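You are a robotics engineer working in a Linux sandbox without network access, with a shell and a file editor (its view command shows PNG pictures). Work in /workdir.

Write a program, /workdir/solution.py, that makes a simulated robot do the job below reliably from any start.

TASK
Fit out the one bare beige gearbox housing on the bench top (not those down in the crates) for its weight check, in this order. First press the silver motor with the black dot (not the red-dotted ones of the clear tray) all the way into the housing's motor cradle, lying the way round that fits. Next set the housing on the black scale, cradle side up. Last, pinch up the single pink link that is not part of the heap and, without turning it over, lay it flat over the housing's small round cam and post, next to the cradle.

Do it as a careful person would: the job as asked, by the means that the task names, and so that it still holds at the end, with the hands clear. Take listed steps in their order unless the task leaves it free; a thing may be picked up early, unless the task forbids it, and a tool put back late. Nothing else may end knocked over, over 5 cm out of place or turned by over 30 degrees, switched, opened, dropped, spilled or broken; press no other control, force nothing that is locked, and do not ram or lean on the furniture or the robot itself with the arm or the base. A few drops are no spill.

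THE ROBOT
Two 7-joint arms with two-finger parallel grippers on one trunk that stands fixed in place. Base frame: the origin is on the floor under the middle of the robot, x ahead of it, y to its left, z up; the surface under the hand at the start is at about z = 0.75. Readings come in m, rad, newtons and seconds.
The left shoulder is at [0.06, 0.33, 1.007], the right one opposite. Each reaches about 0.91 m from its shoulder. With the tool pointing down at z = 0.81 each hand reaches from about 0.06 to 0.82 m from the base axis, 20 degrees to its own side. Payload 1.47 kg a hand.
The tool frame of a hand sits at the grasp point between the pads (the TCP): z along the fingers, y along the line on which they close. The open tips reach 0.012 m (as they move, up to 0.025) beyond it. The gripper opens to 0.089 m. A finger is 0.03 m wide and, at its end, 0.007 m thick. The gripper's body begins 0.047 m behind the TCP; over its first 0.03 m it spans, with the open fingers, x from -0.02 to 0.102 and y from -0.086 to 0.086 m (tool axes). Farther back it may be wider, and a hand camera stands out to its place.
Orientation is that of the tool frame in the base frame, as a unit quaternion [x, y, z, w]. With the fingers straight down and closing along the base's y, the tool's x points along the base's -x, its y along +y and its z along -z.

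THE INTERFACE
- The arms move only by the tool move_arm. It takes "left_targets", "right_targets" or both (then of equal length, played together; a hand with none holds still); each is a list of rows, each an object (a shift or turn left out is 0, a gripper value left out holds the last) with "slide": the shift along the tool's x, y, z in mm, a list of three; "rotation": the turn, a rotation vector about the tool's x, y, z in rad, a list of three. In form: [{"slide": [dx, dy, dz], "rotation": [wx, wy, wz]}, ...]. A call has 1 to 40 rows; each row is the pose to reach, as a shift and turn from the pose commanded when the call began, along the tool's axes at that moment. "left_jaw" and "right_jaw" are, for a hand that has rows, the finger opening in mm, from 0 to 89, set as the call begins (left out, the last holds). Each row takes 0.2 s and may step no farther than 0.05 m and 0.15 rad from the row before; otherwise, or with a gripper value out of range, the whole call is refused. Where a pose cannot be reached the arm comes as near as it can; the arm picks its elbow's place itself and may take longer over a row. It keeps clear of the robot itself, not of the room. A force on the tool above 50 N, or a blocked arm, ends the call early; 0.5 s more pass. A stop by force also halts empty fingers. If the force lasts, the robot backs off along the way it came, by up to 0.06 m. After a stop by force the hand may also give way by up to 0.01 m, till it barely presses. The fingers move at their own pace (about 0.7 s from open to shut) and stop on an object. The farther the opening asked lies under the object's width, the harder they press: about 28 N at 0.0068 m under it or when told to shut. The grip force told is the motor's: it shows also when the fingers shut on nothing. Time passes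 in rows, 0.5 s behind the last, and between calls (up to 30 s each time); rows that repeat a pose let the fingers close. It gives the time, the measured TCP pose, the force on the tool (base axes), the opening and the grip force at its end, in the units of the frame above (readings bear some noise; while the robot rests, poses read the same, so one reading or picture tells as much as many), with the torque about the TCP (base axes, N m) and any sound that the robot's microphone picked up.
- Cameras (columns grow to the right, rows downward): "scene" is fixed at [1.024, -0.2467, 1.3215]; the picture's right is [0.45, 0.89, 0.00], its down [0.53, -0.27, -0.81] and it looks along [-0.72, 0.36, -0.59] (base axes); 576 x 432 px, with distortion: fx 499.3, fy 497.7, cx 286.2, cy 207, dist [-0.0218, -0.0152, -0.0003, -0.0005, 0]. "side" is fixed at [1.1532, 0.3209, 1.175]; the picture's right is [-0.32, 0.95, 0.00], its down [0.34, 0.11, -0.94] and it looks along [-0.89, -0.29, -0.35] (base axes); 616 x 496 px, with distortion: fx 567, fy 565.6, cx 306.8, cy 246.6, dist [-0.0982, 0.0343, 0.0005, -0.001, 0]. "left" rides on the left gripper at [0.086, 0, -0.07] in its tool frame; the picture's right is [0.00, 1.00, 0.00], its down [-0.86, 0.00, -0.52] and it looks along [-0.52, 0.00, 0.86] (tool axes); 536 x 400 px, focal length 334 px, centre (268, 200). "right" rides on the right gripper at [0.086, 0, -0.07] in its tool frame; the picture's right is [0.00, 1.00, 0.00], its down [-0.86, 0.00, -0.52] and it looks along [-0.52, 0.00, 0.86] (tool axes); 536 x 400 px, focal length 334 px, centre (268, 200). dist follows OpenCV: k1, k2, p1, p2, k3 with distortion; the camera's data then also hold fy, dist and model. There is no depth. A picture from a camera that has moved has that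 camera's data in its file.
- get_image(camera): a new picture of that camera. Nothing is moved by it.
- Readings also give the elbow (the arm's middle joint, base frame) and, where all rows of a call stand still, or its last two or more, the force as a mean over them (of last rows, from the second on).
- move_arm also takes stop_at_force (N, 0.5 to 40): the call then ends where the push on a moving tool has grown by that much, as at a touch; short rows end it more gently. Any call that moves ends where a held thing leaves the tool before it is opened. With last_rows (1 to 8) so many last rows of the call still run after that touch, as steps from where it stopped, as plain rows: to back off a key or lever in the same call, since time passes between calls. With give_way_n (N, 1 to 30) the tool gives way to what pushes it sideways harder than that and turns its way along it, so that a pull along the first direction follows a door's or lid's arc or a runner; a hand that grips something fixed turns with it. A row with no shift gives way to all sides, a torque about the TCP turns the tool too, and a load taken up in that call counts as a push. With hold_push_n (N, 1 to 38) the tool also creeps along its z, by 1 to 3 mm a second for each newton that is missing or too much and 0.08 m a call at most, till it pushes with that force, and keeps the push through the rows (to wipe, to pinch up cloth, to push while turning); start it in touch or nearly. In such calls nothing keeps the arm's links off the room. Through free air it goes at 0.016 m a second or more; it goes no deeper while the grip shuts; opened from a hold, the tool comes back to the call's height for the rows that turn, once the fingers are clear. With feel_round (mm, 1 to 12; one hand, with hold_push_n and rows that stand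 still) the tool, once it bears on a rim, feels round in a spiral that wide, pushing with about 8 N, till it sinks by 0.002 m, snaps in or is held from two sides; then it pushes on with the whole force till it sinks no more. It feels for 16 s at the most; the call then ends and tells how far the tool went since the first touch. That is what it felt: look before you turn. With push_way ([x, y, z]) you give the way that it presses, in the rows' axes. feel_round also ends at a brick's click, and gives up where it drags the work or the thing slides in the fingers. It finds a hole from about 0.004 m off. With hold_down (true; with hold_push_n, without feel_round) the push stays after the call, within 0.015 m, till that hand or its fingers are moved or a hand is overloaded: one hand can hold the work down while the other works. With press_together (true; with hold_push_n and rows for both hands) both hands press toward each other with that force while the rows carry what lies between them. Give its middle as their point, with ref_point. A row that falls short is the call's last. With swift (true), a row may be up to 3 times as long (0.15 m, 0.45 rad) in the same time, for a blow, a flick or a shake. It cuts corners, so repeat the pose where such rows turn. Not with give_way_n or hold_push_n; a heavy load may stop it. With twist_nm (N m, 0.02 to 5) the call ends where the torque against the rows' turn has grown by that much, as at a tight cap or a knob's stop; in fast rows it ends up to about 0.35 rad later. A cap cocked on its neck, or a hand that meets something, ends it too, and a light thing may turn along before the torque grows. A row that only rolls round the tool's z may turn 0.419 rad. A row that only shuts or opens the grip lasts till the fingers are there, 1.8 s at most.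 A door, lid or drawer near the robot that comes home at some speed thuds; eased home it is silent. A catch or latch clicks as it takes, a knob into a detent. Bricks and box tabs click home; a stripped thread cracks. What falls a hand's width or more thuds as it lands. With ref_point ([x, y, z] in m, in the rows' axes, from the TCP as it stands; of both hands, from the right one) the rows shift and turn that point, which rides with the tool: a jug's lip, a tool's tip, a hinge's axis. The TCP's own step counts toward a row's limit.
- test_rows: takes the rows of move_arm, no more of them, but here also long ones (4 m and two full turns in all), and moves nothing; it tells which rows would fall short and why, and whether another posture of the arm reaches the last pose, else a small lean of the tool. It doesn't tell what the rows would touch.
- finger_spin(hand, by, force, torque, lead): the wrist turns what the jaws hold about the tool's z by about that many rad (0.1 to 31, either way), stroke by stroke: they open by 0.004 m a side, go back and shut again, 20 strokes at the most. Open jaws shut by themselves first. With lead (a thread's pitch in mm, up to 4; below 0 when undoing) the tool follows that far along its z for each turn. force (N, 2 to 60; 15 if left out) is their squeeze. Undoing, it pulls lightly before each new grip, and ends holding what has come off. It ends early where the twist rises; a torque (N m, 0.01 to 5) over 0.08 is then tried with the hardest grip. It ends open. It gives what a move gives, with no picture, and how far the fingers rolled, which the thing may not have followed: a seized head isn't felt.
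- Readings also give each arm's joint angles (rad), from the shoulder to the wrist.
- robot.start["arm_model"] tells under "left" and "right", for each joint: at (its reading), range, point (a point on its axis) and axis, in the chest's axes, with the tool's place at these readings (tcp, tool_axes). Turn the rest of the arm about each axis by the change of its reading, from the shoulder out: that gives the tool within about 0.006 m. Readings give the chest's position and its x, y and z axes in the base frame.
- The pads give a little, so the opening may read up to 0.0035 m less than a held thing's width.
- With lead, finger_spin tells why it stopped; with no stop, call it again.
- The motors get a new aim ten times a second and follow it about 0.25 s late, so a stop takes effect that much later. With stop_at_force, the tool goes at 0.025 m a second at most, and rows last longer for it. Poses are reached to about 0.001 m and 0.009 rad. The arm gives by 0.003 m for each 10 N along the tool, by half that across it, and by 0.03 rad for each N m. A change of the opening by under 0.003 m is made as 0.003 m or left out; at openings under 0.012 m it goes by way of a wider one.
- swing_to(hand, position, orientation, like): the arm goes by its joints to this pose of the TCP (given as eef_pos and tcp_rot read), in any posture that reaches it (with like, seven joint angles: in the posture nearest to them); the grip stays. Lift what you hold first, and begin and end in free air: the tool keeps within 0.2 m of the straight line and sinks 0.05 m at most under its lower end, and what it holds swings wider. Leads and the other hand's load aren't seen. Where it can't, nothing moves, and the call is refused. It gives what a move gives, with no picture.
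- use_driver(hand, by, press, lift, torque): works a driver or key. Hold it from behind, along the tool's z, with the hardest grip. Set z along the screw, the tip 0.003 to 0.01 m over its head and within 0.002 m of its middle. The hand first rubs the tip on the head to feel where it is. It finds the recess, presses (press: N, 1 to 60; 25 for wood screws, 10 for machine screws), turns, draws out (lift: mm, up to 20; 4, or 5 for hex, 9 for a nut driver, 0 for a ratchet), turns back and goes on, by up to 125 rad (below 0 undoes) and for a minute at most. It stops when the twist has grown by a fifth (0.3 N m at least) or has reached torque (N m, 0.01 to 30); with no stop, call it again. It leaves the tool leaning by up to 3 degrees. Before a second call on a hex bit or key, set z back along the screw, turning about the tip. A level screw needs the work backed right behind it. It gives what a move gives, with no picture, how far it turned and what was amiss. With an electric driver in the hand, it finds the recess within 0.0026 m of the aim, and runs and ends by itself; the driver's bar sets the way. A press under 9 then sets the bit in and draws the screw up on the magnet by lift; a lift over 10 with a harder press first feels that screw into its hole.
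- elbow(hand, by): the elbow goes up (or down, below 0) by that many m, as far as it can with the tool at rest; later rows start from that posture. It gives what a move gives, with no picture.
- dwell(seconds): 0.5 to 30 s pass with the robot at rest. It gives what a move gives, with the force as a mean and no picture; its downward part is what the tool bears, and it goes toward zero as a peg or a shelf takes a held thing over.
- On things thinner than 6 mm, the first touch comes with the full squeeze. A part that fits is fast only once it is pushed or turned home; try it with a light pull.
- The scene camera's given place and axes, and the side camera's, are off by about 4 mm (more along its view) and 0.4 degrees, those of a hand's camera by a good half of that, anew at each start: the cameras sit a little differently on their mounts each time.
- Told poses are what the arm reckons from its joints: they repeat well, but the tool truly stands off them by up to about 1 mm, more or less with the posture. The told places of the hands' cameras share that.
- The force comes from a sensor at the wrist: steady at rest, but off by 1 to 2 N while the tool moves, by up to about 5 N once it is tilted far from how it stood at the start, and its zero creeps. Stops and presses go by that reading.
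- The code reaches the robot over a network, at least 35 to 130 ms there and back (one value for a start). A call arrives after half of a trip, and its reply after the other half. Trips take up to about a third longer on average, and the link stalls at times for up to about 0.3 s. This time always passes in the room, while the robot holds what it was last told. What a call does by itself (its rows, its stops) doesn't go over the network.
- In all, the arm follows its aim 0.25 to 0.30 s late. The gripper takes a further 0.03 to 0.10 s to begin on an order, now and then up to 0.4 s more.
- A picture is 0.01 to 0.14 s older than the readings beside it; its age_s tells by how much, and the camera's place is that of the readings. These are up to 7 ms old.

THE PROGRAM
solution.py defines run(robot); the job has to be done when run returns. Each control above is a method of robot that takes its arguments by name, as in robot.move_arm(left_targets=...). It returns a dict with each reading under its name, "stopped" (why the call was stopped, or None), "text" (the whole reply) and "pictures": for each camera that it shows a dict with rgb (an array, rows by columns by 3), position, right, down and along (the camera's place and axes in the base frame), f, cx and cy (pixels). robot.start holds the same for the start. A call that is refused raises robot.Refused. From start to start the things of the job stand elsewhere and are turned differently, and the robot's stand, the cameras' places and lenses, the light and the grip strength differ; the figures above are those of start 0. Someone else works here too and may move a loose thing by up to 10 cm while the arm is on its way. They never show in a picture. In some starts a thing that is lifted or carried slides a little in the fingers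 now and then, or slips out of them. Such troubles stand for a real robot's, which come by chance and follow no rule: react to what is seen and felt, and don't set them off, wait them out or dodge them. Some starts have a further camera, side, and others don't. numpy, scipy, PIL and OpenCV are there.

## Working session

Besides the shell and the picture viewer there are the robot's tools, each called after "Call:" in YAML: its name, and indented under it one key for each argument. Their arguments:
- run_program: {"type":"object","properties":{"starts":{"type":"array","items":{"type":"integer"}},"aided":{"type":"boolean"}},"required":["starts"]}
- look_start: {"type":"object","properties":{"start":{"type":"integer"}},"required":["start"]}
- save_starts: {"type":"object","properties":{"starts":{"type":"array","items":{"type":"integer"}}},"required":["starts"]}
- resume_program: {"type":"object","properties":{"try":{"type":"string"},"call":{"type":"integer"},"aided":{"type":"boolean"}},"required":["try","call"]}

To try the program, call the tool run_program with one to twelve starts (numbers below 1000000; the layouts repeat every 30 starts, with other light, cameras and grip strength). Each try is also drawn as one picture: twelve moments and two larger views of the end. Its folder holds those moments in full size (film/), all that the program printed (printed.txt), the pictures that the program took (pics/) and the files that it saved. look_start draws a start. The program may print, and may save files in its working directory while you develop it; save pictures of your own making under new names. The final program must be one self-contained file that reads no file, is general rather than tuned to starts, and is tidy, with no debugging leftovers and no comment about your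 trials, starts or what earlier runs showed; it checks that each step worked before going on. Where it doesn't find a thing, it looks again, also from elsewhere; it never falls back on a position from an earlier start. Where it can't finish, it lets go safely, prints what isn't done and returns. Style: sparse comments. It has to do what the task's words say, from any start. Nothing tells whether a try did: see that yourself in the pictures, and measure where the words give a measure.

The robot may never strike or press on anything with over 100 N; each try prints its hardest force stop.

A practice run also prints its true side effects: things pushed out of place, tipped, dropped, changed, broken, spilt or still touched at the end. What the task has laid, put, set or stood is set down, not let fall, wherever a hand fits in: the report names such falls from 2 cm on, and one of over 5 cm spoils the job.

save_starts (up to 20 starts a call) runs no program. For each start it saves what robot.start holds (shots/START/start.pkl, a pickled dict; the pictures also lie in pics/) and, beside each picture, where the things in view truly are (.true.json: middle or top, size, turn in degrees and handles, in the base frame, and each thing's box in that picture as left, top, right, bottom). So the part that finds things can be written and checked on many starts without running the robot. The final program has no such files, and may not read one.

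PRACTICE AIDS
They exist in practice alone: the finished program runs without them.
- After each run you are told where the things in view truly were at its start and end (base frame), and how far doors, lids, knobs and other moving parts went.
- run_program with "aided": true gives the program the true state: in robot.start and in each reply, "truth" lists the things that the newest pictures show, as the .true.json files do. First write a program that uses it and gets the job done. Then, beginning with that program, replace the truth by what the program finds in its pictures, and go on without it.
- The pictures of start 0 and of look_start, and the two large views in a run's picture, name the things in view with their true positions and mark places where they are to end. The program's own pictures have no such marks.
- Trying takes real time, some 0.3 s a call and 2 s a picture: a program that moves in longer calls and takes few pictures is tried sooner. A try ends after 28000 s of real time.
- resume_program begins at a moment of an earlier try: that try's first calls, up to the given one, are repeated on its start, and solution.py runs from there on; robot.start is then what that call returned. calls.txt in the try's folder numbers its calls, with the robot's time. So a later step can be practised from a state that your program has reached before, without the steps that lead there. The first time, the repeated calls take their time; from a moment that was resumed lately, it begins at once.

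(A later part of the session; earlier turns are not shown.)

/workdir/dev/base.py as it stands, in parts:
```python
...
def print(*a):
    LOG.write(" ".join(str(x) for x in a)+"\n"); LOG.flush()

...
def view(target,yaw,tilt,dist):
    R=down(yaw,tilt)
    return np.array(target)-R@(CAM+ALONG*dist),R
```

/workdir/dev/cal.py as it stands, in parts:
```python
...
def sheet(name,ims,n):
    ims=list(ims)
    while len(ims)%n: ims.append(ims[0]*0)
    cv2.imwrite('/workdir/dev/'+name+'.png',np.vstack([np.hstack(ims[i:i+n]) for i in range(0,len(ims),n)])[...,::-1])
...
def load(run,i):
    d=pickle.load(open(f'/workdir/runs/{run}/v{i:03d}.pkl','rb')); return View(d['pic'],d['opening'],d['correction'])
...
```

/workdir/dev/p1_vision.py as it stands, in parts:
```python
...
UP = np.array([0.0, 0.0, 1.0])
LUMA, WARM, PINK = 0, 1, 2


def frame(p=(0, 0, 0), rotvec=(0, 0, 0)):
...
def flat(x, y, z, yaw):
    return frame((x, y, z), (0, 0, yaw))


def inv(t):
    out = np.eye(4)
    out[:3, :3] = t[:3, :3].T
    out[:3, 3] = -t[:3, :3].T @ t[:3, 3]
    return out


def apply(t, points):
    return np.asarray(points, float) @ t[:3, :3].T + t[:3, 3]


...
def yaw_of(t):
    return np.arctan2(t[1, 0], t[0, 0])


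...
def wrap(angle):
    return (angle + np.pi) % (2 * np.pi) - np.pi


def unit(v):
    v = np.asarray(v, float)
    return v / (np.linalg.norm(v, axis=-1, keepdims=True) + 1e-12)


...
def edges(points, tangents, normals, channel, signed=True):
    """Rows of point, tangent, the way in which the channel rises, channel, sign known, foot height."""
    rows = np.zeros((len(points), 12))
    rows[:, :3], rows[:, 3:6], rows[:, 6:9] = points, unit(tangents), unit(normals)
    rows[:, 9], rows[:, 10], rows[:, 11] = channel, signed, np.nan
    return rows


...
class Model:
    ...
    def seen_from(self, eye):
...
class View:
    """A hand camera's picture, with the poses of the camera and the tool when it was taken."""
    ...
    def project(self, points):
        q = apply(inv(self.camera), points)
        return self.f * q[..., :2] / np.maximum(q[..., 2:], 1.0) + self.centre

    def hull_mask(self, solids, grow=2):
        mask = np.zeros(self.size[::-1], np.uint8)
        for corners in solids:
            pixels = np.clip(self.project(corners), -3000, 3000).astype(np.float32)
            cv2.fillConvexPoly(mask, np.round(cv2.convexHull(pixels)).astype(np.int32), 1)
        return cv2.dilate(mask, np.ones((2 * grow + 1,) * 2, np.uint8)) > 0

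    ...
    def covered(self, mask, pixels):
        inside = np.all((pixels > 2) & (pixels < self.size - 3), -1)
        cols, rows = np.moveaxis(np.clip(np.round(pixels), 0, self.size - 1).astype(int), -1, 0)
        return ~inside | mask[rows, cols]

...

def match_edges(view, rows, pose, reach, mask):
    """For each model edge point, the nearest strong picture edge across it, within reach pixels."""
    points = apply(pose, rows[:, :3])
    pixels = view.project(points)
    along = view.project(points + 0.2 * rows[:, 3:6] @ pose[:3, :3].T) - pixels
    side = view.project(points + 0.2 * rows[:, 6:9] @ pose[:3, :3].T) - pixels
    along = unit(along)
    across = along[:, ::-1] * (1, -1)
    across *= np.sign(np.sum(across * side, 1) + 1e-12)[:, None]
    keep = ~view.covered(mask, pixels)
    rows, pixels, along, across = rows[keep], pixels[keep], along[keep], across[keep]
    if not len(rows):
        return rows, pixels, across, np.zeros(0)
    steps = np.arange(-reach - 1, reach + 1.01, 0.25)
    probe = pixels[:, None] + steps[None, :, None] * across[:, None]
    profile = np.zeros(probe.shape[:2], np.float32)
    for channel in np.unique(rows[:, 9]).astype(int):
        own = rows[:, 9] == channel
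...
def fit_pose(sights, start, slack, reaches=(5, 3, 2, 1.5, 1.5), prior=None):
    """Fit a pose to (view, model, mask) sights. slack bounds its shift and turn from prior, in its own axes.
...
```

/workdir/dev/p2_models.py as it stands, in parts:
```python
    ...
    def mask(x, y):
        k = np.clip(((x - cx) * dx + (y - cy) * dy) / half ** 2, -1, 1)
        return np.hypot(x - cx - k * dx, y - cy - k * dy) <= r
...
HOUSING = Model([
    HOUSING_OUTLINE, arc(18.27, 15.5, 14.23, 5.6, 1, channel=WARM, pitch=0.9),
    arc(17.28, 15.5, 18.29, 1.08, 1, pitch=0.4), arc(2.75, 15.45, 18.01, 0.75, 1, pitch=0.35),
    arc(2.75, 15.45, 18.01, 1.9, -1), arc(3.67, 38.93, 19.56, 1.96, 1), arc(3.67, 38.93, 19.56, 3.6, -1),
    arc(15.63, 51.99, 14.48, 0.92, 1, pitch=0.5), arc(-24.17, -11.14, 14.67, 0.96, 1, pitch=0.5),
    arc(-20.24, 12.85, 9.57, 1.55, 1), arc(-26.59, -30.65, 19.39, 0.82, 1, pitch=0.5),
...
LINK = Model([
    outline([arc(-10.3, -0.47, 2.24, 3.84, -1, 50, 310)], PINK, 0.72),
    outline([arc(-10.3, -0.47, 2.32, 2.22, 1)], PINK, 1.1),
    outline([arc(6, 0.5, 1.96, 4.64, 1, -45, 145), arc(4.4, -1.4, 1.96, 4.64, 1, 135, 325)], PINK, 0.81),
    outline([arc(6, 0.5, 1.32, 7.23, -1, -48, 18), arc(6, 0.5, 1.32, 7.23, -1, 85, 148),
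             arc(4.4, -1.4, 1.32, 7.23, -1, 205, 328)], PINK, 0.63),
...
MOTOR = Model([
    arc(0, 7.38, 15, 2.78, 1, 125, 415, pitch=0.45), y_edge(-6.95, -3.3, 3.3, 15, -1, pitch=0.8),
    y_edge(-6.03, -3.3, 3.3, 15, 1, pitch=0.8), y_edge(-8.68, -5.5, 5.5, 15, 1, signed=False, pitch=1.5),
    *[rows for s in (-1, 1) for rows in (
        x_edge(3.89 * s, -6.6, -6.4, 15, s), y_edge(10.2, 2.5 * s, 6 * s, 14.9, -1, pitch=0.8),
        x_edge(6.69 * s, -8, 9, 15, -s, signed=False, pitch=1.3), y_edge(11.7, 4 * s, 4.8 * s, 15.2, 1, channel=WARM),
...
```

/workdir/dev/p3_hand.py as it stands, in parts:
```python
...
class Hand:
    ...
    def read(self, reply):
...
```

Call:
resume_program:
  try: "016_start13"
  call: 111

```text
start 13: the program ran to its end; ended at 292 s after 121 calls; force stops 0; side effects: link is still touched; picture: runs/019_start13/film.png
truly, at the start (base frame, m): bare housing middle [0.391, 0.18, 0.761], turned -59.0 degrees; parts scale pan top [0.577, -0.07, 0.768], turned 90.0 degrees; crank link middle [0.333, 0.028, 0.752], turned 97.0 degrees; cam and post top [0.412, 0.176, 0.765], turned -59.0 degrees; parts scale middle [0.595, -0.07, 0.759], turned 90.0 degrees; reject dish middle [0.54, 0.135, 0.762], turned 90.0 degrees; rubber stamp middle [0.65, -0.22, 0.789], turned -180.0 degrees; black-dotted motor middle [0.443, 0.08, 0.757], turned 90.0 degrees; marker pen middle [0.61, 0.13, 0.759], turned 102.0 degrees; ink pad middle [0.575, -0.325, 0.758], turned 90.0 degrees; parts scale tare button middle [0.681, -0.015, 0.769], slid to -0.0 (shut 0.0, open 0.002); toy motor middle [0.725, 0.182, 0.772], turned 92.0 degrees; toy motor middle [0.725, 0.156, 0.772], turned 91.0 degrees; toy motor middle [0.726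, 0.132, 0.772], turned 93.0 degrees; toy motor middle [0.727, 0.107, 0.772], turned 92.0 degrees; toy motor middle [0.767, 0.208, 0.772], turned 91.0 degrees
truly, at the end (base frame, m): bare housing middle [0.58, -0.067, 0.779], turned 174.0 degrees; parts scale pan top [0.577, -0.07, 0.768], turned 90.0 degrees; crank link middle [0.566, -0.082, 0.789], turned 176.0 degrees; cam and post top [0.564, -0.081, 0.783], turned 174.0 degrees; black-dotted motor middle [0.592, -0.104, 0.777], turned 174.0 degrees; parts scale middle [0.595, -0.07, 0.759], turned 90.0 degrees; parts scale tare button middle [0.681, -0.015, 0.769], slid to -0.0 (shut 0.0, open 0.002); rubber stamp middle [0.65, -0.22, 0.789], turned -180.0 degrees; piece counter middle [0.75, 0.015, 0.759], turned 90.0 degrees; marker pen middle [0.61, 0.13, 0.759], turned 102.0 degrees; reject dish middle [0.54, 0.135, 0.762], turned 90.0 degrees; count key middle [0.768, 0.006, 0.768], slid to -0.0 (shut 0.0, open 0.002); zero key middle [0.768, 0.03, 0.768], slid to -0.0 (shut 0.0, open 0.002); contact arm middle [0.806, -0.1, 0.826], turned to 100.0 degrees (shut -4.0, open 100.0); toy motor middle [0.727, 0.107, 0.772], turned 92.0 degrees; ink pad middle [0.575, -0.325, 0.758], turned 90.0 degrees
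truly, parts that move: parts scale tare button slides from 0 (shut) to 2 (open) mm: -0 at the start, -0 to -0 on the way, -0 at the end; count key slides from 0 (shut) to 2 (open) mm: -0 at the start, -0 to -0 on the way, -0 at the end; zero key slides from 0 (shut) to 2 (open) mm: -0 at the start, -0 to -0 on the way, -0 at the end; contact arm turns from -4 (shut) to 100 (open) degrees: 100 at the start, 100 to 100 on the way, 100 at the end
```

```bash
cd /workdir; grep RES runs/019_start13/log.txt | cut -c5-400; grep -A3 TEXT runs/019_start13/log.txt | tail -12 | cut -c1-400
```

```text
start look 4 [ 0.92 -0.15  5.09] F [-0.7 -0.3  3.9] H [ 579.21  -70.31 -179.77] held [-0.07 -0.11  0.01  2.76  1.14 -0.14] 0.72  
sweep look 5 [1.15 0.95 5.08] F [-0.2 -0.5  2.8] H [ 579.22  -70.18 -179.39] held [-0.1  -0.16  0.02  2.94  2.63  1.1 ] 0.78  
start look 9 [0.02 0.17 4.97] F [-0.1  0.8  2.9] H [ 578.46  -70.4  -179.44] held [-0.   -0.07 -0.01  2.4   1.14 -0.47] 0.74  
sweep look 10 [1.13 0.47 4.98] F [-0.3 -0.9  2.5] H [ 579.6   -70.49 -179.01] held [-0.14 -0.13  0.07  2.02  2.26  1.83] 0.75  
start look 14 [-0.29 -0.82  5.03] F [-0.1 -0.3  1.9] H [ 579.02  -70.59 -179.08] held [ 0.01 -0.11 -0.01  3.2   1.39  0.07] 0.75  
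sweep look 15 [-0.   -0.46  1.75] F [-0.3 -1.2  2.5] H [ 579.87  -70.85 -179.16] held [ 0.01  0.02  0.02  3.2   1.79 -0.39] 0.72 IN 
start look 19 [ 1.07 -1.51  5.1 ] F [-0.1 -0.7  1.8] H [ 579.59  -70.04 -179.37] held [ 0.02 -0.07  0.01  3.15  2.02  1.  ] 0.76  
sweep look 20 [ 1.13 -1.45  5.06] F [-0.1 -0.8  2.8] H [ 579.76  -71.04 -179.48] held [-0.01 -0.04 -0.03  2.58  1.68  0.46] 0.73  
start look 24 [0.35 1.06 5.19] F [-0.7 -0.7  2. ] H [ 579.77  -70.76 -179.35] held [-0.03 -0.07 -0.01  3.05  2.07  1.12] 0.69  
sweep look 25 [0.18 0.85 5.1 ] F [ 0.2 -0.9  2.1] H [ 580.09  -71.06 -179.46] held [-0.01 -0.03 -0.01  2.92  0.76 -0.72] 0.75  
start look 29 [1.13 0.75 4.9 ] F [-0.5 -0.1  1.8] H [ 580.27  -70.91 -179.43] held [-0.15 -0.18  0.04  2.65  2.65  1.2 ] 0.75  
feel look 30 [0.86 0.99 4.81] F [-0.3  0.3  2.4] H [ 579.08  -68.28 -176.11] held [-0.12 -0.07  0.02  2.1   2.42  2.03] 0.76  
start look 34 [-0.49 -0.39  5.13] F [-0.5  0.2  1.7] H [ 579.2   -69.04 -176.31] held [-0.1  -0.08 -0.01  2.86  2.46  1.54] 0.75  
feel look 35 [ 0.2  -0.3   1.56] F [-0.9 -0.5  2.8] H [ 579.95  -69.32 -176.74] held [-0.06  0.03 -0.    3.23  1.32 -0.65] 0.74 IN 
start look 39 [-0.6  -1.23  4.91] F [-0.7 -0.4  1.6] H [ 579.58  -69.41 -176.66] held [-0.03 -0.03 -0.01  2.76  0.09 -0.28] 0.74  
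feel look 40 [ 0.15 -0.09  1.45] F [0.  0.2 2.3] H [ 579.61  -70.78 -178.94] held [-0.05 -0.04  0.09  3.49  2.66  1.01] 0.76 IN 
start look 44 [ 0.93 -1.21  5.19] F [-0.4  0.2  2. ] H [ 578.76  -71.09 -178.6 ] held [-0.01  0.01 -0.02  3.05  2.04  0.02] 0.78  
feel look 45 [ 1.31 -1.4   5.12] F [-0.8 -0.6  2.6] H [580.05 -69.77 177.08] held [-0.11 -0.01 -0.01  2.64  1.74 -0.52] 0.73  
start look 49 [ 0.13 -0.66  1.72] F [-0.5 -0.2 -0.7] H [579.93 -69.85 177.08] held [ 0.03 -0.    0.05  3.9   1.5  -0.69] 0.75 IN 
feel look 50 [-0.02 -0.31  1.53] F [-1.  -1.1  3. ] H [580.3  -68.08 173.73] held [-0.03  0.07  0.04  3.63  2.84  0.09] 0.75 IN 
left_tcp_rot: [1.0, -0.002, -0.001, -0.003]
left_wrist_force: [-0.2, -0.1, 0.2]
--
TEXT t: 266.8
left_eef_pos: [0.3308, 0.3995, 0.9514]
left_tcp_rot: [1.0, -0.002, -0.001, -0.003]
left_wrist_force: [-0.3, -0.1, -0.2]
--
TEXT t: 291.2
left_eef_pos: [0.3308, 0.3995, 0.9514]
left_tcp_rot: [1.0, -0.002, -0.001, -0.003]
left_wrist_force: [-0.2, -0.2, -0.3]
```

```bash
cd /workdir/dev; python - <<'E'
from cal import *
ims=[cv2.resize(load('016_start13',i).rgb.clip(0,255).astype(np.uint8),None,fx=1.2,fy=1.2,interpolation=cv2.INTER_CUBIC) for i in (3,4,7)]
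v=load('016_start13',7); m=ims[2].copy(); m[cv2.resize(v.fingers.astype(np.uint8),m.shape[1::-1])>0,0]=200; ims.append(m)
sheet('a',ims,2)
E
```

```text
(no output)
```

View /workdir/dev/a.png

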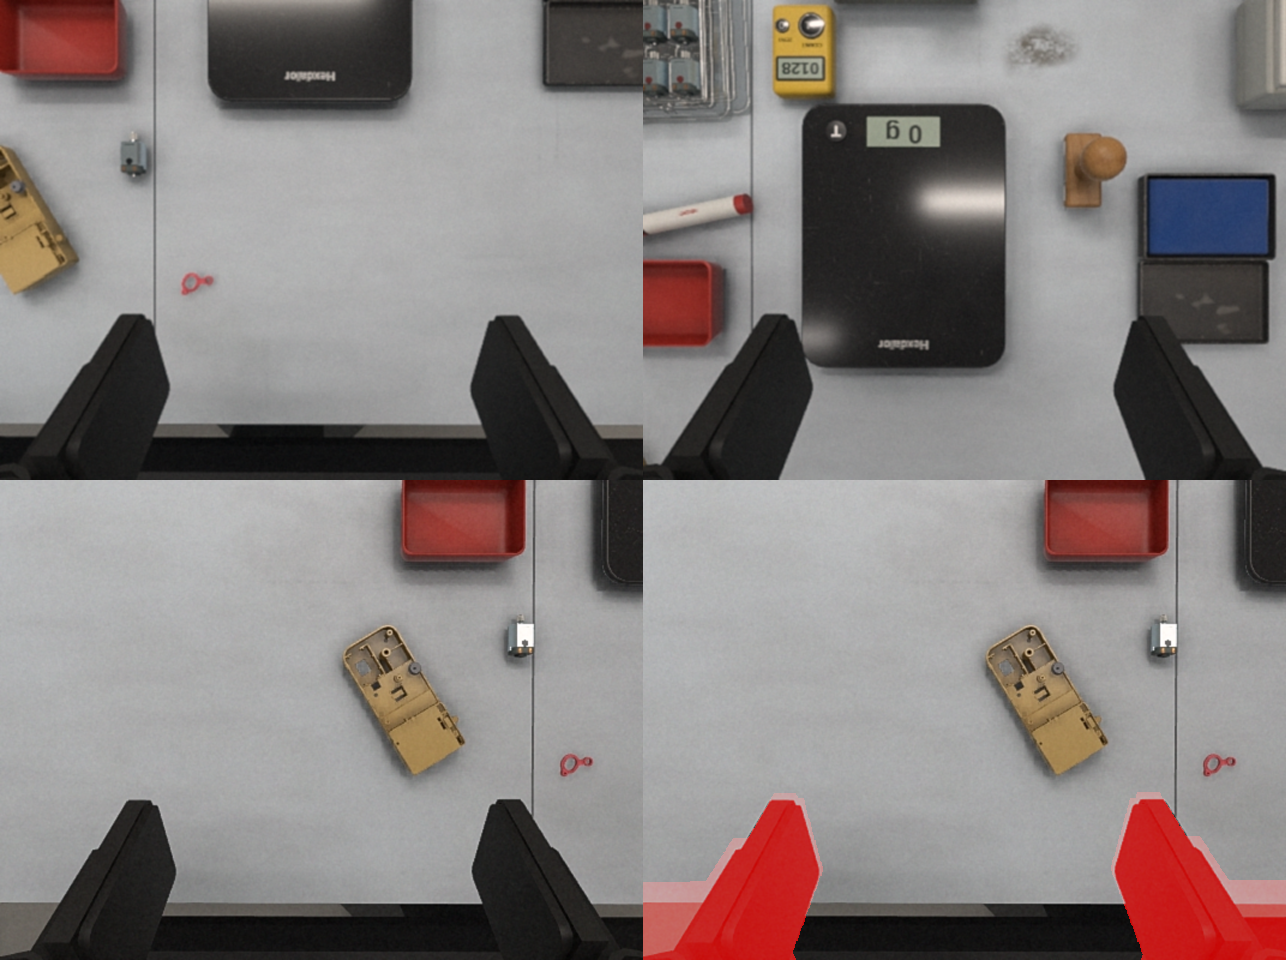

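```bash
cd /workdir/dev; cat > t7.py <<'E'
from cal import *
import json
exec(open('e_common.py').read())
st={'h':[], 'k':[], 'd':[], 't':[], 's':[]}
for s in range(30):
    d=pickle.load(open(f'/workdir/shots/{s}/start.pkl','rb'))
    for side in ('left','right'):
        v=View(d['pictures'][side],88.8)
        T={t['name']:t for t in json.load(open(f'/workdir/shots/{s}/pics/000_{side}.true.json'))['things']}
        for n,k in (('bare housing','h'),('crank link','k'),('reject dish','d'),('parts scale','s')):
            if n not in T: continue
            t=T[n]; c=v.project(1000*np.array(t['centre']))
            if v.covered(v.fingers,c[None])[0]: continue
            x0,y0,x1,y1=t['box']; px=v.rgb[max(y0,0):y1,max(x0,0):x1].reshape(-1,3)
            if not len(px): continue
            ch=(px.max(1)-px.min(1))/px.max(1)
            sel=px[ch>np.percentile(ch,{'h':65,'k':88,'d':60,'s':0}[k])]
            m=np.median(sel,0); st[k].append([m[0],(m[0]-m[2])/m[0],(m[0]-m[1])/m[0],np.median(v.channels[0])])
for k,a in st.items():
    if a: a=np.array(a); print(k,len(a),'min',a.min(0),'med',np.median(a,0),'max',a.max(0))
E
python t7.py
```

```text
h 16 min [107.24   0.38   0.15 124.48] med [147.05   0.44   0.18 163.54] max [200.78   0.54   0.21 205.9 ]
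k 28 min [130.39   0.41   0.43 124.48] med [162.52   0.48   0.5  159.82] max [199.72   0.54   0.56 209.8 ]
d 50 min [ 74.25   0.68   0.64 124.48] med [ 95.96   0.79   0.74 160.66] max [186.02   0.86   0.8  209.8 ]
s 35 min [ 34.45  -0.01   0.01 136.02] med [ 61.82   0.07   0.04 160.78] max [ 90.81   0.09   0.06 209.8 ]
```

```bash
cd /workdir/dev; python - <<'E'
s=open('p1_vision.py').read()
old=s[s.index("def match_edges"):s.index("    keep = ~view.covered(mask, pixels)")]
new='''def project_edges(view, rows, pose):
    """Pixels of model edge points, with the picture directions along and across the edges."""
    points = apply(pose, rows[:, :3])
    pixels = view.project(points)
    along = unit(view.project(points + 0.2 * rows[:, 3:6] @ pose[:3, :3].T) - pixels)
    side = view.project(points + 0.2 * rows[:, 6:9] @ pose[:3, :3].T) - pixels
    across = along[:, ::-1] * (1, -1)
    return pixels, along, across * np.sign(np.sum(across * side, 1) + 1e-12)[:, None]


def match_edges(view, rows, pose, reach, mask):
    """For each model edge point, the nearest strong picture edge across it, within reach pixels."""
    pixels, along, across = project_edges(view, rows, pose)
'''
s=s.replace(old,new)
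s=s.replace('''    def hull_mask(self''','''    def ground(self, pixels, z):
        """Where the rays through pixels meet the level z."""
        pixels = np.asarray(pixels, float)
        rays = np.concatenate([(pixels - self.centre) / self.f, np.ones_like(pixels[..., :1])], -1)
        rays = rays @ self.camera[:3, :3].T
        return self.camera[:3, 3] + rays * (z - self.camera[2, 3]) / np.minimum(rays[..., 2:], -1e-3)

    def hull_mask(self''')
s=s.replace("LUMA, WARM, PINK = 0, 1, 2\n","LUMA, WARM, PINK = 0, 1, 2\nTABLE, PAN = 750.0, 768.0\n")
open('p1_vision.py','w').write(s)
E
cat > p4_find.py <<'E'


# ---------------------------------------------------------------- finding things

def morph(mask, operation, size):
    kernel = cv2.getStructuringElement(cv2.MORPH_ELLIPSE, (size | 1, size | 1))
    return cv2.morphologyEx(mask.astype(np.uint8), operation, kernel) > 0


def tints(view):
    r, g, b = np.moveaxis(cv2.GaussianBlur(view.rgb, (0, 0), 0.6), -1, 0)
    return (r - b) / (r + 10), (r - g) / (r + 10)


def beige(view):
    warm, red = tints(view)
    return morph(morph((warm > 0.22) & (warm < 0.72) & (red < 0.62 * warm), cv2.MORPH_OPEN, 3), cv2.MORPH_CLOSE, 7)


def pink(view):
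    warm, red = tints(view)
    return morph((red > 0.2) & (red > 0.8 * warm) & (warm < 0.66), cv2.MORPH_CLOSE, 3)


def contrasting(view):
    """Small things that stand out from the surface around them."""
    pixel = view.f / (view.camera[2, 3] - TABLE)
    luma = view.channels[LUMA]
    around = cv2.medianBlur(luma.clip(0, 255).astype(np.uint8), int(min(90 * pixel, 250)) | 1).astype(np.float32)
    marks = morph(np.abs(luma - around) > 0.22 * around + 5, cv2.MORPH_CLOSE, int(5 * pixel))
    return morph(marks, cv2.MORPH_OPEN, int(4 * pixel) + 1)


def dark(view):
    luma = view.channels[LUMA]
    return morph(luma < 0.5 * np.percentile(luma, 80), cv2.MORPH_OPEN, 5)


def blobs(view, mask, z, lengths, widths):
    """(middle, direction of the long side, outline in pixels) of the patches of that size at level z."""
    contours, _ = cv2.findContours((mask & ~view.fingers).astype(np.uint8), cv2.RETR_EXTERNAL, cv2.CHAIN_APPROX_SIMPLE)
    for contour in contours:
        hull = cv2.convexHull(contour)[:, 0]
        middle, sides, angle = cv2.minAreaRect(view.ground(hull, z)[:, :2].astype(np.float32))
        if lengths[0] < max(sides) < lengths[1] and widths[0] < min(sides) < widths[1]:
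            yield np.array(middle), np.radians(angle + 90 * (sides[1] > sides[0])), hull


def likely_poses(view, model, middle, yaws, span):
    """Slide the model over the picture at each yaw; gives the best matching poses first."""
    level = cv2.GaussianBlur(view.channels[LUMA], (0, 0), 3) + 25
    slopes = np.array([np.gradient(cv2.GaussianBlur(c, (0, 0), 1.0))[::-1] for c in view.channels]) / level
    slopes[:, :, view.fingers] = 0
    pixel = view.f / np.linalg.norm(view.camera[:3, 3] - middle)
    shifts = np.linspace(-span * pixel, span * pixel, 21)
    shifts = np.stack(np.meshgrid(shifts, shifts), -1).reshape(-1, 1, 2)
    scored = []
    for yaw in yaws:
        pose = flat(*middle, yaw)
        rows = model.seen_from(apply(inv(pose), view.camera[:3, 3]))
        pixels, _, across = project_edges(view, rows, pose)
        u, v = np.moveaxis(np.clip(np.round(pixels + shifts), 0, view.size - 1).astype(int), -1, 0)
        rise = np.sum(slopes[rows[:, 9].astype(int), :, v, u] * across, -1)
        score = np.where(rows[:, 10] > 0, rise, np.abs(rise)).clip(-0.03, 0.06).mean(1)
        spot = view.ground(view.project(middle) + shifts[score.argmax(), 0], middle[2])
        scored.append((score.max(), flat(*spot, yaw)))
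    return [pose for _, pose in sorted(scored, key=lambda entry: -entry[0])]
E
cat > t8.py <<'E'
from cal import *
import json,time,sys
exec(open('e_common.py').read()); exec(open('p4_find.py').read())
P={'bare housing':(HOUSING,beige,8,(100,155),(45,85),2,10),'crank link':(LINK,pink,1.5,(22,36),(10,24),24,5),'black-dotted motor':(MOTOR,contrasting,8,(20,55),(14,42),24,10)}
def test(v,T,tag):
    for n,(m,col,mid,ls,ws,ny,span) in P.items():
        t0=time.time(); out=[]
        for c,a,h in blobs(v,col(v),750+mid,ls,ws):
            if not(215<c[0]<700 and abs(c[1])<600): continue
            yaws=a+np.arange(ny)*2*np.pi/ny
            f=[fit_pose([(v,m,v.fingers)],p,[5,5,1,.002,.002,.3],(4,3,2,1.5)) for p in likely_poses(v,m,np.r_[c,750],yaws,span)[:3]]
            p,q=max(f,key=lambda x:x[1]); out.append((p,q))
        t=T.get(n); txt=''
        if t is not None:
            c=1000*np.array(t['centre']); vis=not v.covered(v.fingers,v.project(c)[None])[0]; dist=np.linalg.norm(c-v.camera[:3,3])
            hit=[(p,q) for p,q in out if np.hypot(*(p[:2,3]-c[:2]))<12]; out=[(p,q) for p,q in out if np.hypot(*(p[:2,3]-c[:2]))>=12]
            if vis: txt='d%3d '%dist+('q%.2f y%d'%(hit[0][1],np.degrees(wrap(yaw_of(hit[0][0])-np.radians(t['yaw'])))) if hit else 'MISS')
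        if txt or (out and max(q for p,q in out)>.5): print(tag,n[:5],txt,'false',len(out),'%.2f'%max([0]+[q for p,q in out]),end=' | ')
    print()
if __name__=='__main__':
  for s in range(int(sys.argv[1]),int(sys.argv[2])):
    d=pickle.load(open(f'/workdir/shots/{s}/start.pkl','rb'))
    for side in ('left','right'):
        v=View(d['pictures'][side],88.8)
        T={t['name']:t for t in json.load(open(f'/workdir/shots/{s}/pics/000_{side}.true.json'))['things']}
        test(v,T,f'{s}{side[0]}')
E
time python t8.py 0 30 | grep -v '^$' | cut -c1-170
```

```text
0l bare  d361 q0.12 y-89 false 0 0.00 | 0l black d458 MISS false 1 0.37 | 
0r black d308 q0.43 y-76 false 1 0.39 | 
1l bare  d375 q0.14 y-90 false 0 0.00 | 1l black d457 q0.82 y0 false 0 0.00 | 
1r crank d333 q0.96 y0 false 0 0.00 | 1r black d385 q0.80 y0 false 0 0.00 | 
2l black d347 q1.00 y0 false 0 0.00 | 
2r crank d377 q0.90 y0 false 1 0.27 | 2r black d417 q0.71 y0 false 0 0.00 | 
3l bare  d364 q0.11 y-85 false 0 0.00 | 3l black d456 q0.99 y0 false 1 0.33 | 
3r crank d401 q0.85 y-1 false 0 0.00 | 3r black d422 q0.77 y0 false 0 0.00 | 
4l bare  d347 q0.06 y87 false 0 0.00 | 4l crank d446 q0.84 y0 false 0 0.00 | 4l black d430 MISS false 2 0.36 | 
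4r crank d318 q0.94 y0 false 0 0.00 | 4r black d370 q0.97 y-1 false 0 0.00 | 
5l bare  d386 q0.10 y88 false 0 0.00 | 5l crank d504 q0.83 y0 false 0 0.00 | 5l black d437 MISS false 1 0.49 | 
5r crank d348 q0.93 y0 false 1 0.28 | 5r black d374 q0.86 y0 false 0 0.00 | 
6l black d399 q0.89 y0 false 1 0.34 | 
6r crank d344 q0.97 y0 false 1 0.21 | 6r black d369 q0.85 y0 false 0 0.00 | 
7l bare  d287 q0.09 y-90 false 0 0.00 | 
8l bare  d383 MISS false 1 0.11 | 
8r crank d383 q0.91 y0 false 0 0.00 | 8r black d390 q0.80 y0 false 1 0.33 | 
9r crank d303 q0.97 y0 false 1 0.34 | 9r black d343 q0.91 y0 false 1 0.33 | 
10r crank d295 q1.00 y0 false 2 0.45 | 10r black d309 q0.96 y0 false 1 0.32 | 
11l bare  d371 q0.13 y-91 false 0 0.00 | 
12l bare  d338 MISS false 1 0.11 | 12l crank d432 MISS false 0 0.00 | 12l black d391 q0.98 y0 false 0 0.00 | 
12r crank d332 q0.88 y0 false 0 0.00 | 12r black d377 q0.81 y0 false 0 0.00 | 
13l bare  d328 MISS false 1 0.19 | 13l black d374 q1.00 y0 false 2 0.45 | 
13r black d389 q0.79 y0 false 0 0.00 | 
14l black d358 q1.00 y0 false 4 0.50 | 
14r black d360 q0.77 y0 false 0 0.00 | 
15r crank d340 q0.93 y0 false 0 0.00 | 15r black d395 q0.96 y0 false 0 0.00 | 
16l black d406 q0.98 y0 false 1 0.43 | 
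16r crank d364 q0.99 y0 false 1 0.31 | 
17l black d409 q0.99 y0 false 1 0.50 | 
17r black d388 q0.97 y0 false 1 0.38 | 
18l black d422 q0.62 y0 false 1 0.39 | 
18r crank d379 q0.88 y0 false 0 0.00 | 18r black d425 q0.88 y0 false 0 0.00 | 
19l black d410 q0.65 y-1 false 1 0.40 | 
19r crank d329 q0.96 y0 false 1 0.26 | 19r black d383 q0.90 y0 false 0 0.00 | 
20l bare  d342 MISS false 1 0.23 | 20l black d404 q0.99 y0 false 1 0.44 | 
20r crank d347 q0.98 y0 false 1 0.32 | 
21l black d328 q1.00 y0 false 1 0.52 | 
21r crank d396 q0.90 y0 false 0 0.00 | 21r black d440 q0.57 y-1 false 0 0.00 | 
22l bare  d364 q0.15 y-90 false 0 0.00 | 22l black d443 q0.98 y0 false 2 0.48 | 
22r crank d366 q0.86 y0 false 0 0.00 | 22r black d394 q0.73 y0 false 1 0.32 | 
23r crank d277 q0.99 y0 false 0 0.00 | 23r black d331 q1.00 y0 false 0 0.00 | 
24l black d344 q1.00 y0 false 1 0.00 | 
24r crank d382 q0.94 y0 false 1 0.29 | 24r black d434 q0.83 y0 false 0 0.00 | 
25l bare  d325 q0.11 y-89 false 0 0.00 | 25l crank d388 q0.99 y-1 false 0 0.00 | 25l black d364 q0.99 y0 false 1 0.79 | 
25r bare  d485 q0.20 y91 false 0 0.00 | 25r crank d410 q0.84 y0 false 0 0.00 | 25r black d431 q0.90 y0 false 1 0.47 | 
26l bare  d374 q0.11 y84 false 0 0.00 | 26l black  false 2 0.97 | 
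27l bare  d324 q0.10 y93 false 0 0.00 | 27l black d415 q0.68 y0 false 2 0.39 | 
27r crank d342 q0.90 y0 false 0 0.00 | 27r black d379 MISS false 1 0.45 | 
28r crank d301 q0.95 y0 false 0 0.00 | 28r black d321 q0.85 y0 false 1 0.37 | 
29l crank d417 q0.93 y0 false 0 0.00 | 29l black d389 q1.00 y0 false 2 0.29 | 
29r crank d370 q0.98 y0 false 0 0.00 | 29r black d412 q0.92 y0 false 0 0.00 | 
real	0m17.293s
user	0m16.957s
sys	0m0.451s
```

```bash
cd /workdir/dev; sed -i 's/yaws=a+np.arange/yaws=a+np.pi\/2+np.arange/' t8.py; python t8.py 0 30 | grep -o '[0-9]*[lr] bare[^|]*' | tr '\n' '|'; cat > t9.py <<'E'
from t8 import *
ims=[]
for tag in sys.argv[1:]:
    s,side=int(tag[:-1]),{'l':'left','r':'right'}[tag[-1]]
    d=pickle.load(open(f'/workdir/shots/{s}/start.pkl','rb')); v=View(d['pictures'][side],88.8)
    im=v.rgb.clip(0,255).astype(np.uint8).copy()
    cs,_=cv2.findContours((contrasting(v)&~v.fingers).astype(np.uint8),cv2.RETR_EXTERNAL,cv2.CHAIN_APPROX_SIMPLE); cv2.drawContours(im,cs,-1,(0,255,0),1)
    for c,a,h in blobs(v,contrasting(v),758,(20,55),(14,42)): cv2.polylines(im,[h],True,(255,255,0),1)
    cv2.putText(im,tag,(5,20),0,.7,(255,0,0),2); ims.append(im)
sheet('a',ims,3)
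E
python t9.py 0r 4l 5l 27r 25l 26l
```

```text
0l bare  d361 q0.89 y0 false 0 0.00 |1l bare  d375 q0.96 y0 false 0 0.00 |3l bare  d364 q0.94 y0 false 0 0.00 |4l bare  d347 q0.86 y0 false 0 0.00 |5l bare  d386 q0.86 y0 false 0 0.00 |7l bare  d287 q0.89 y0 false 0 0.00 |8l bare  d383 q0.87 y0 false 0 0.00 |11l bare  d371 q0.91 y0 false 0 0.00 |12l bare  d338 q0.91 y0 false 0 0.00 |13l bare  d328 MISS false 1 0.31 |20l bare  d342 MISS false 1 0.22 |22l bare  d364 q0.94 y0 false 0 0.00 |25l bare  d325 q0.85 y0 false 0 0.00 |25r bare  d485 q0.80 y0 false 0 0.00 |26l bare  d374 q0.95 y0 false 0 0.00 |27l bare  d324 q0.96 y0 false 0 0.00 |
```

View /workdir/dev/a.png

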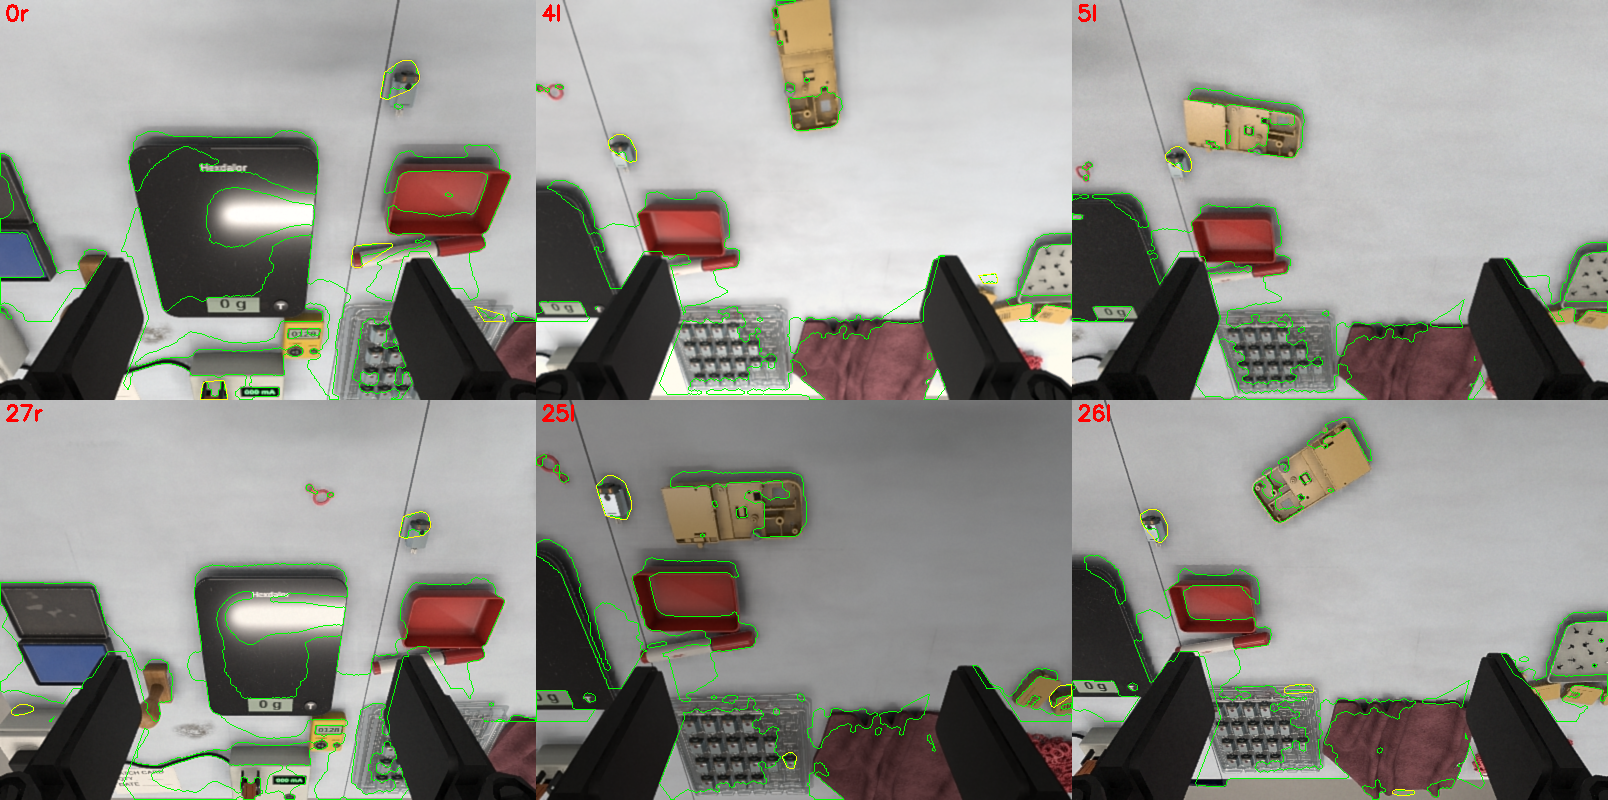

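```bash
cd /workdir; awk '/look 53 /,/look 60 /' runs/018_start13/log.txt | cut -c1-110; awk '/look 79 /,/look 85 /' runs/018_start13/log.txt | cut -c1-110
```

```text
look 53 right [563.3  -85.76 811.28]
RES 0.40 0 look 53 [0.36 0.15 5.08] [0.39 0.09] F [-0.3 -0.4  1.8] H [ 577.95  -70.76 -179.57] held [-0.02 -0.
step right [563.2 -85.7 811.9] 109 jaw None 29.20 25.90 [0.  0.  0.1] 
look 54 right [563.04 -86.   812.36]
step right [563.4 -85.4 813.3] 109 jaw None 29.20 26.20 [ 0.2 -0.1 -0.6] 
look 55 right [563.6  -85.72 813.48]
step right [563.4 -86.1 813. ] 109 jaw None 29.20 26.00 [ 0.1  0.2 -0.4] 
look 56 right [563.34 -86.07 813.27]
step right [563.3 -85.4 813.5] 109 jaw None 29.20 26.20 [-0.3 -0.1 -0.4] 
look 57 right [563.28 -85.47 813.96]
step right [562.7 -84.7 812.4] 109 jaw None 29.20 26.00 [-0.2 -0.1 -0.5] 
look 58 right [562.43 -84.7  812.44]
step right [562.5 -84.4 811.4] 109 jaw None 29.20 26.40 [-0.3 -0.4 -0.2] 
step right [562.7 -84.3 811.3] 109 jaw None 29.20 25.50 [-0.6 -0.4  1.5] 
step right [562.7 -84.3 811.3] 109 jaw None 29.20 26.40 [0.1 0.1 1.9] 
look 59 right [562.67 -84.77 811.51]
RES 0.40 -0.30 look 59 [ 1.25 -1.23  5.06] [ 1.29 -1.3 ] F [0.1 0.1 1.9] H [ 577.71  -71.01 -179.61] held [ 0.
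step right [562.4 -84.5 811.3] 109 jaw None 29.20 25.70 [-0.2 -0.1  0.6] 
look 60 right [562.36 -84.92 811.53]
look 79 right [562.66 -86.85 811.79]
RES 0.40 0.30 look 79 [0.4  0.41 4.94] [0.48 0.23] F [-0.9 -0.1  1.8] H [ 576.63  -70.72 -179.59] held [ 0.01 
step right [562.3 -86.8 812. ] 109 jaw None 29.20 26.10 [-0.4 -0.1 -0.6] 
look 80 right [562.58 -86.99 812.27]
step right [562.7 -86.1 813.3] 109 jaw None 29.20 25.80 [-0.5 -0.4 -0.3] 
look 81 right [562.63 -86.18 813.56]
step right [562.2 -86.5 813.1] 109 jaw None 29.20 25.80 [-0.6 -0.2 -0.4] 
look 82 right [562.38 -86.52 813.34]
step right [562.3 -86.  813.1] 109 jaw None 29.20 26.00 [-0.6 -0.5 -0.2] 
look 83 right [562.61 -86.31 813.72]
step right [561.3 -86.9 812. ] 109 jaw None 29.20 26.20 [-0.8  0.1 -0.3] 
look 84 right [561.24 -87.16 812.56]
step right [561.6 -86.8 811.5] 109 jaw None 29.20 25.90 [-0.4 -0.3 -0.2] 
step right [561.7 -86.7 811.5] 109 jaw None 29.20 25.90 [-0.8 -0.8  1.7] 
look 85 right [561.6  -87.19 811.89]
```

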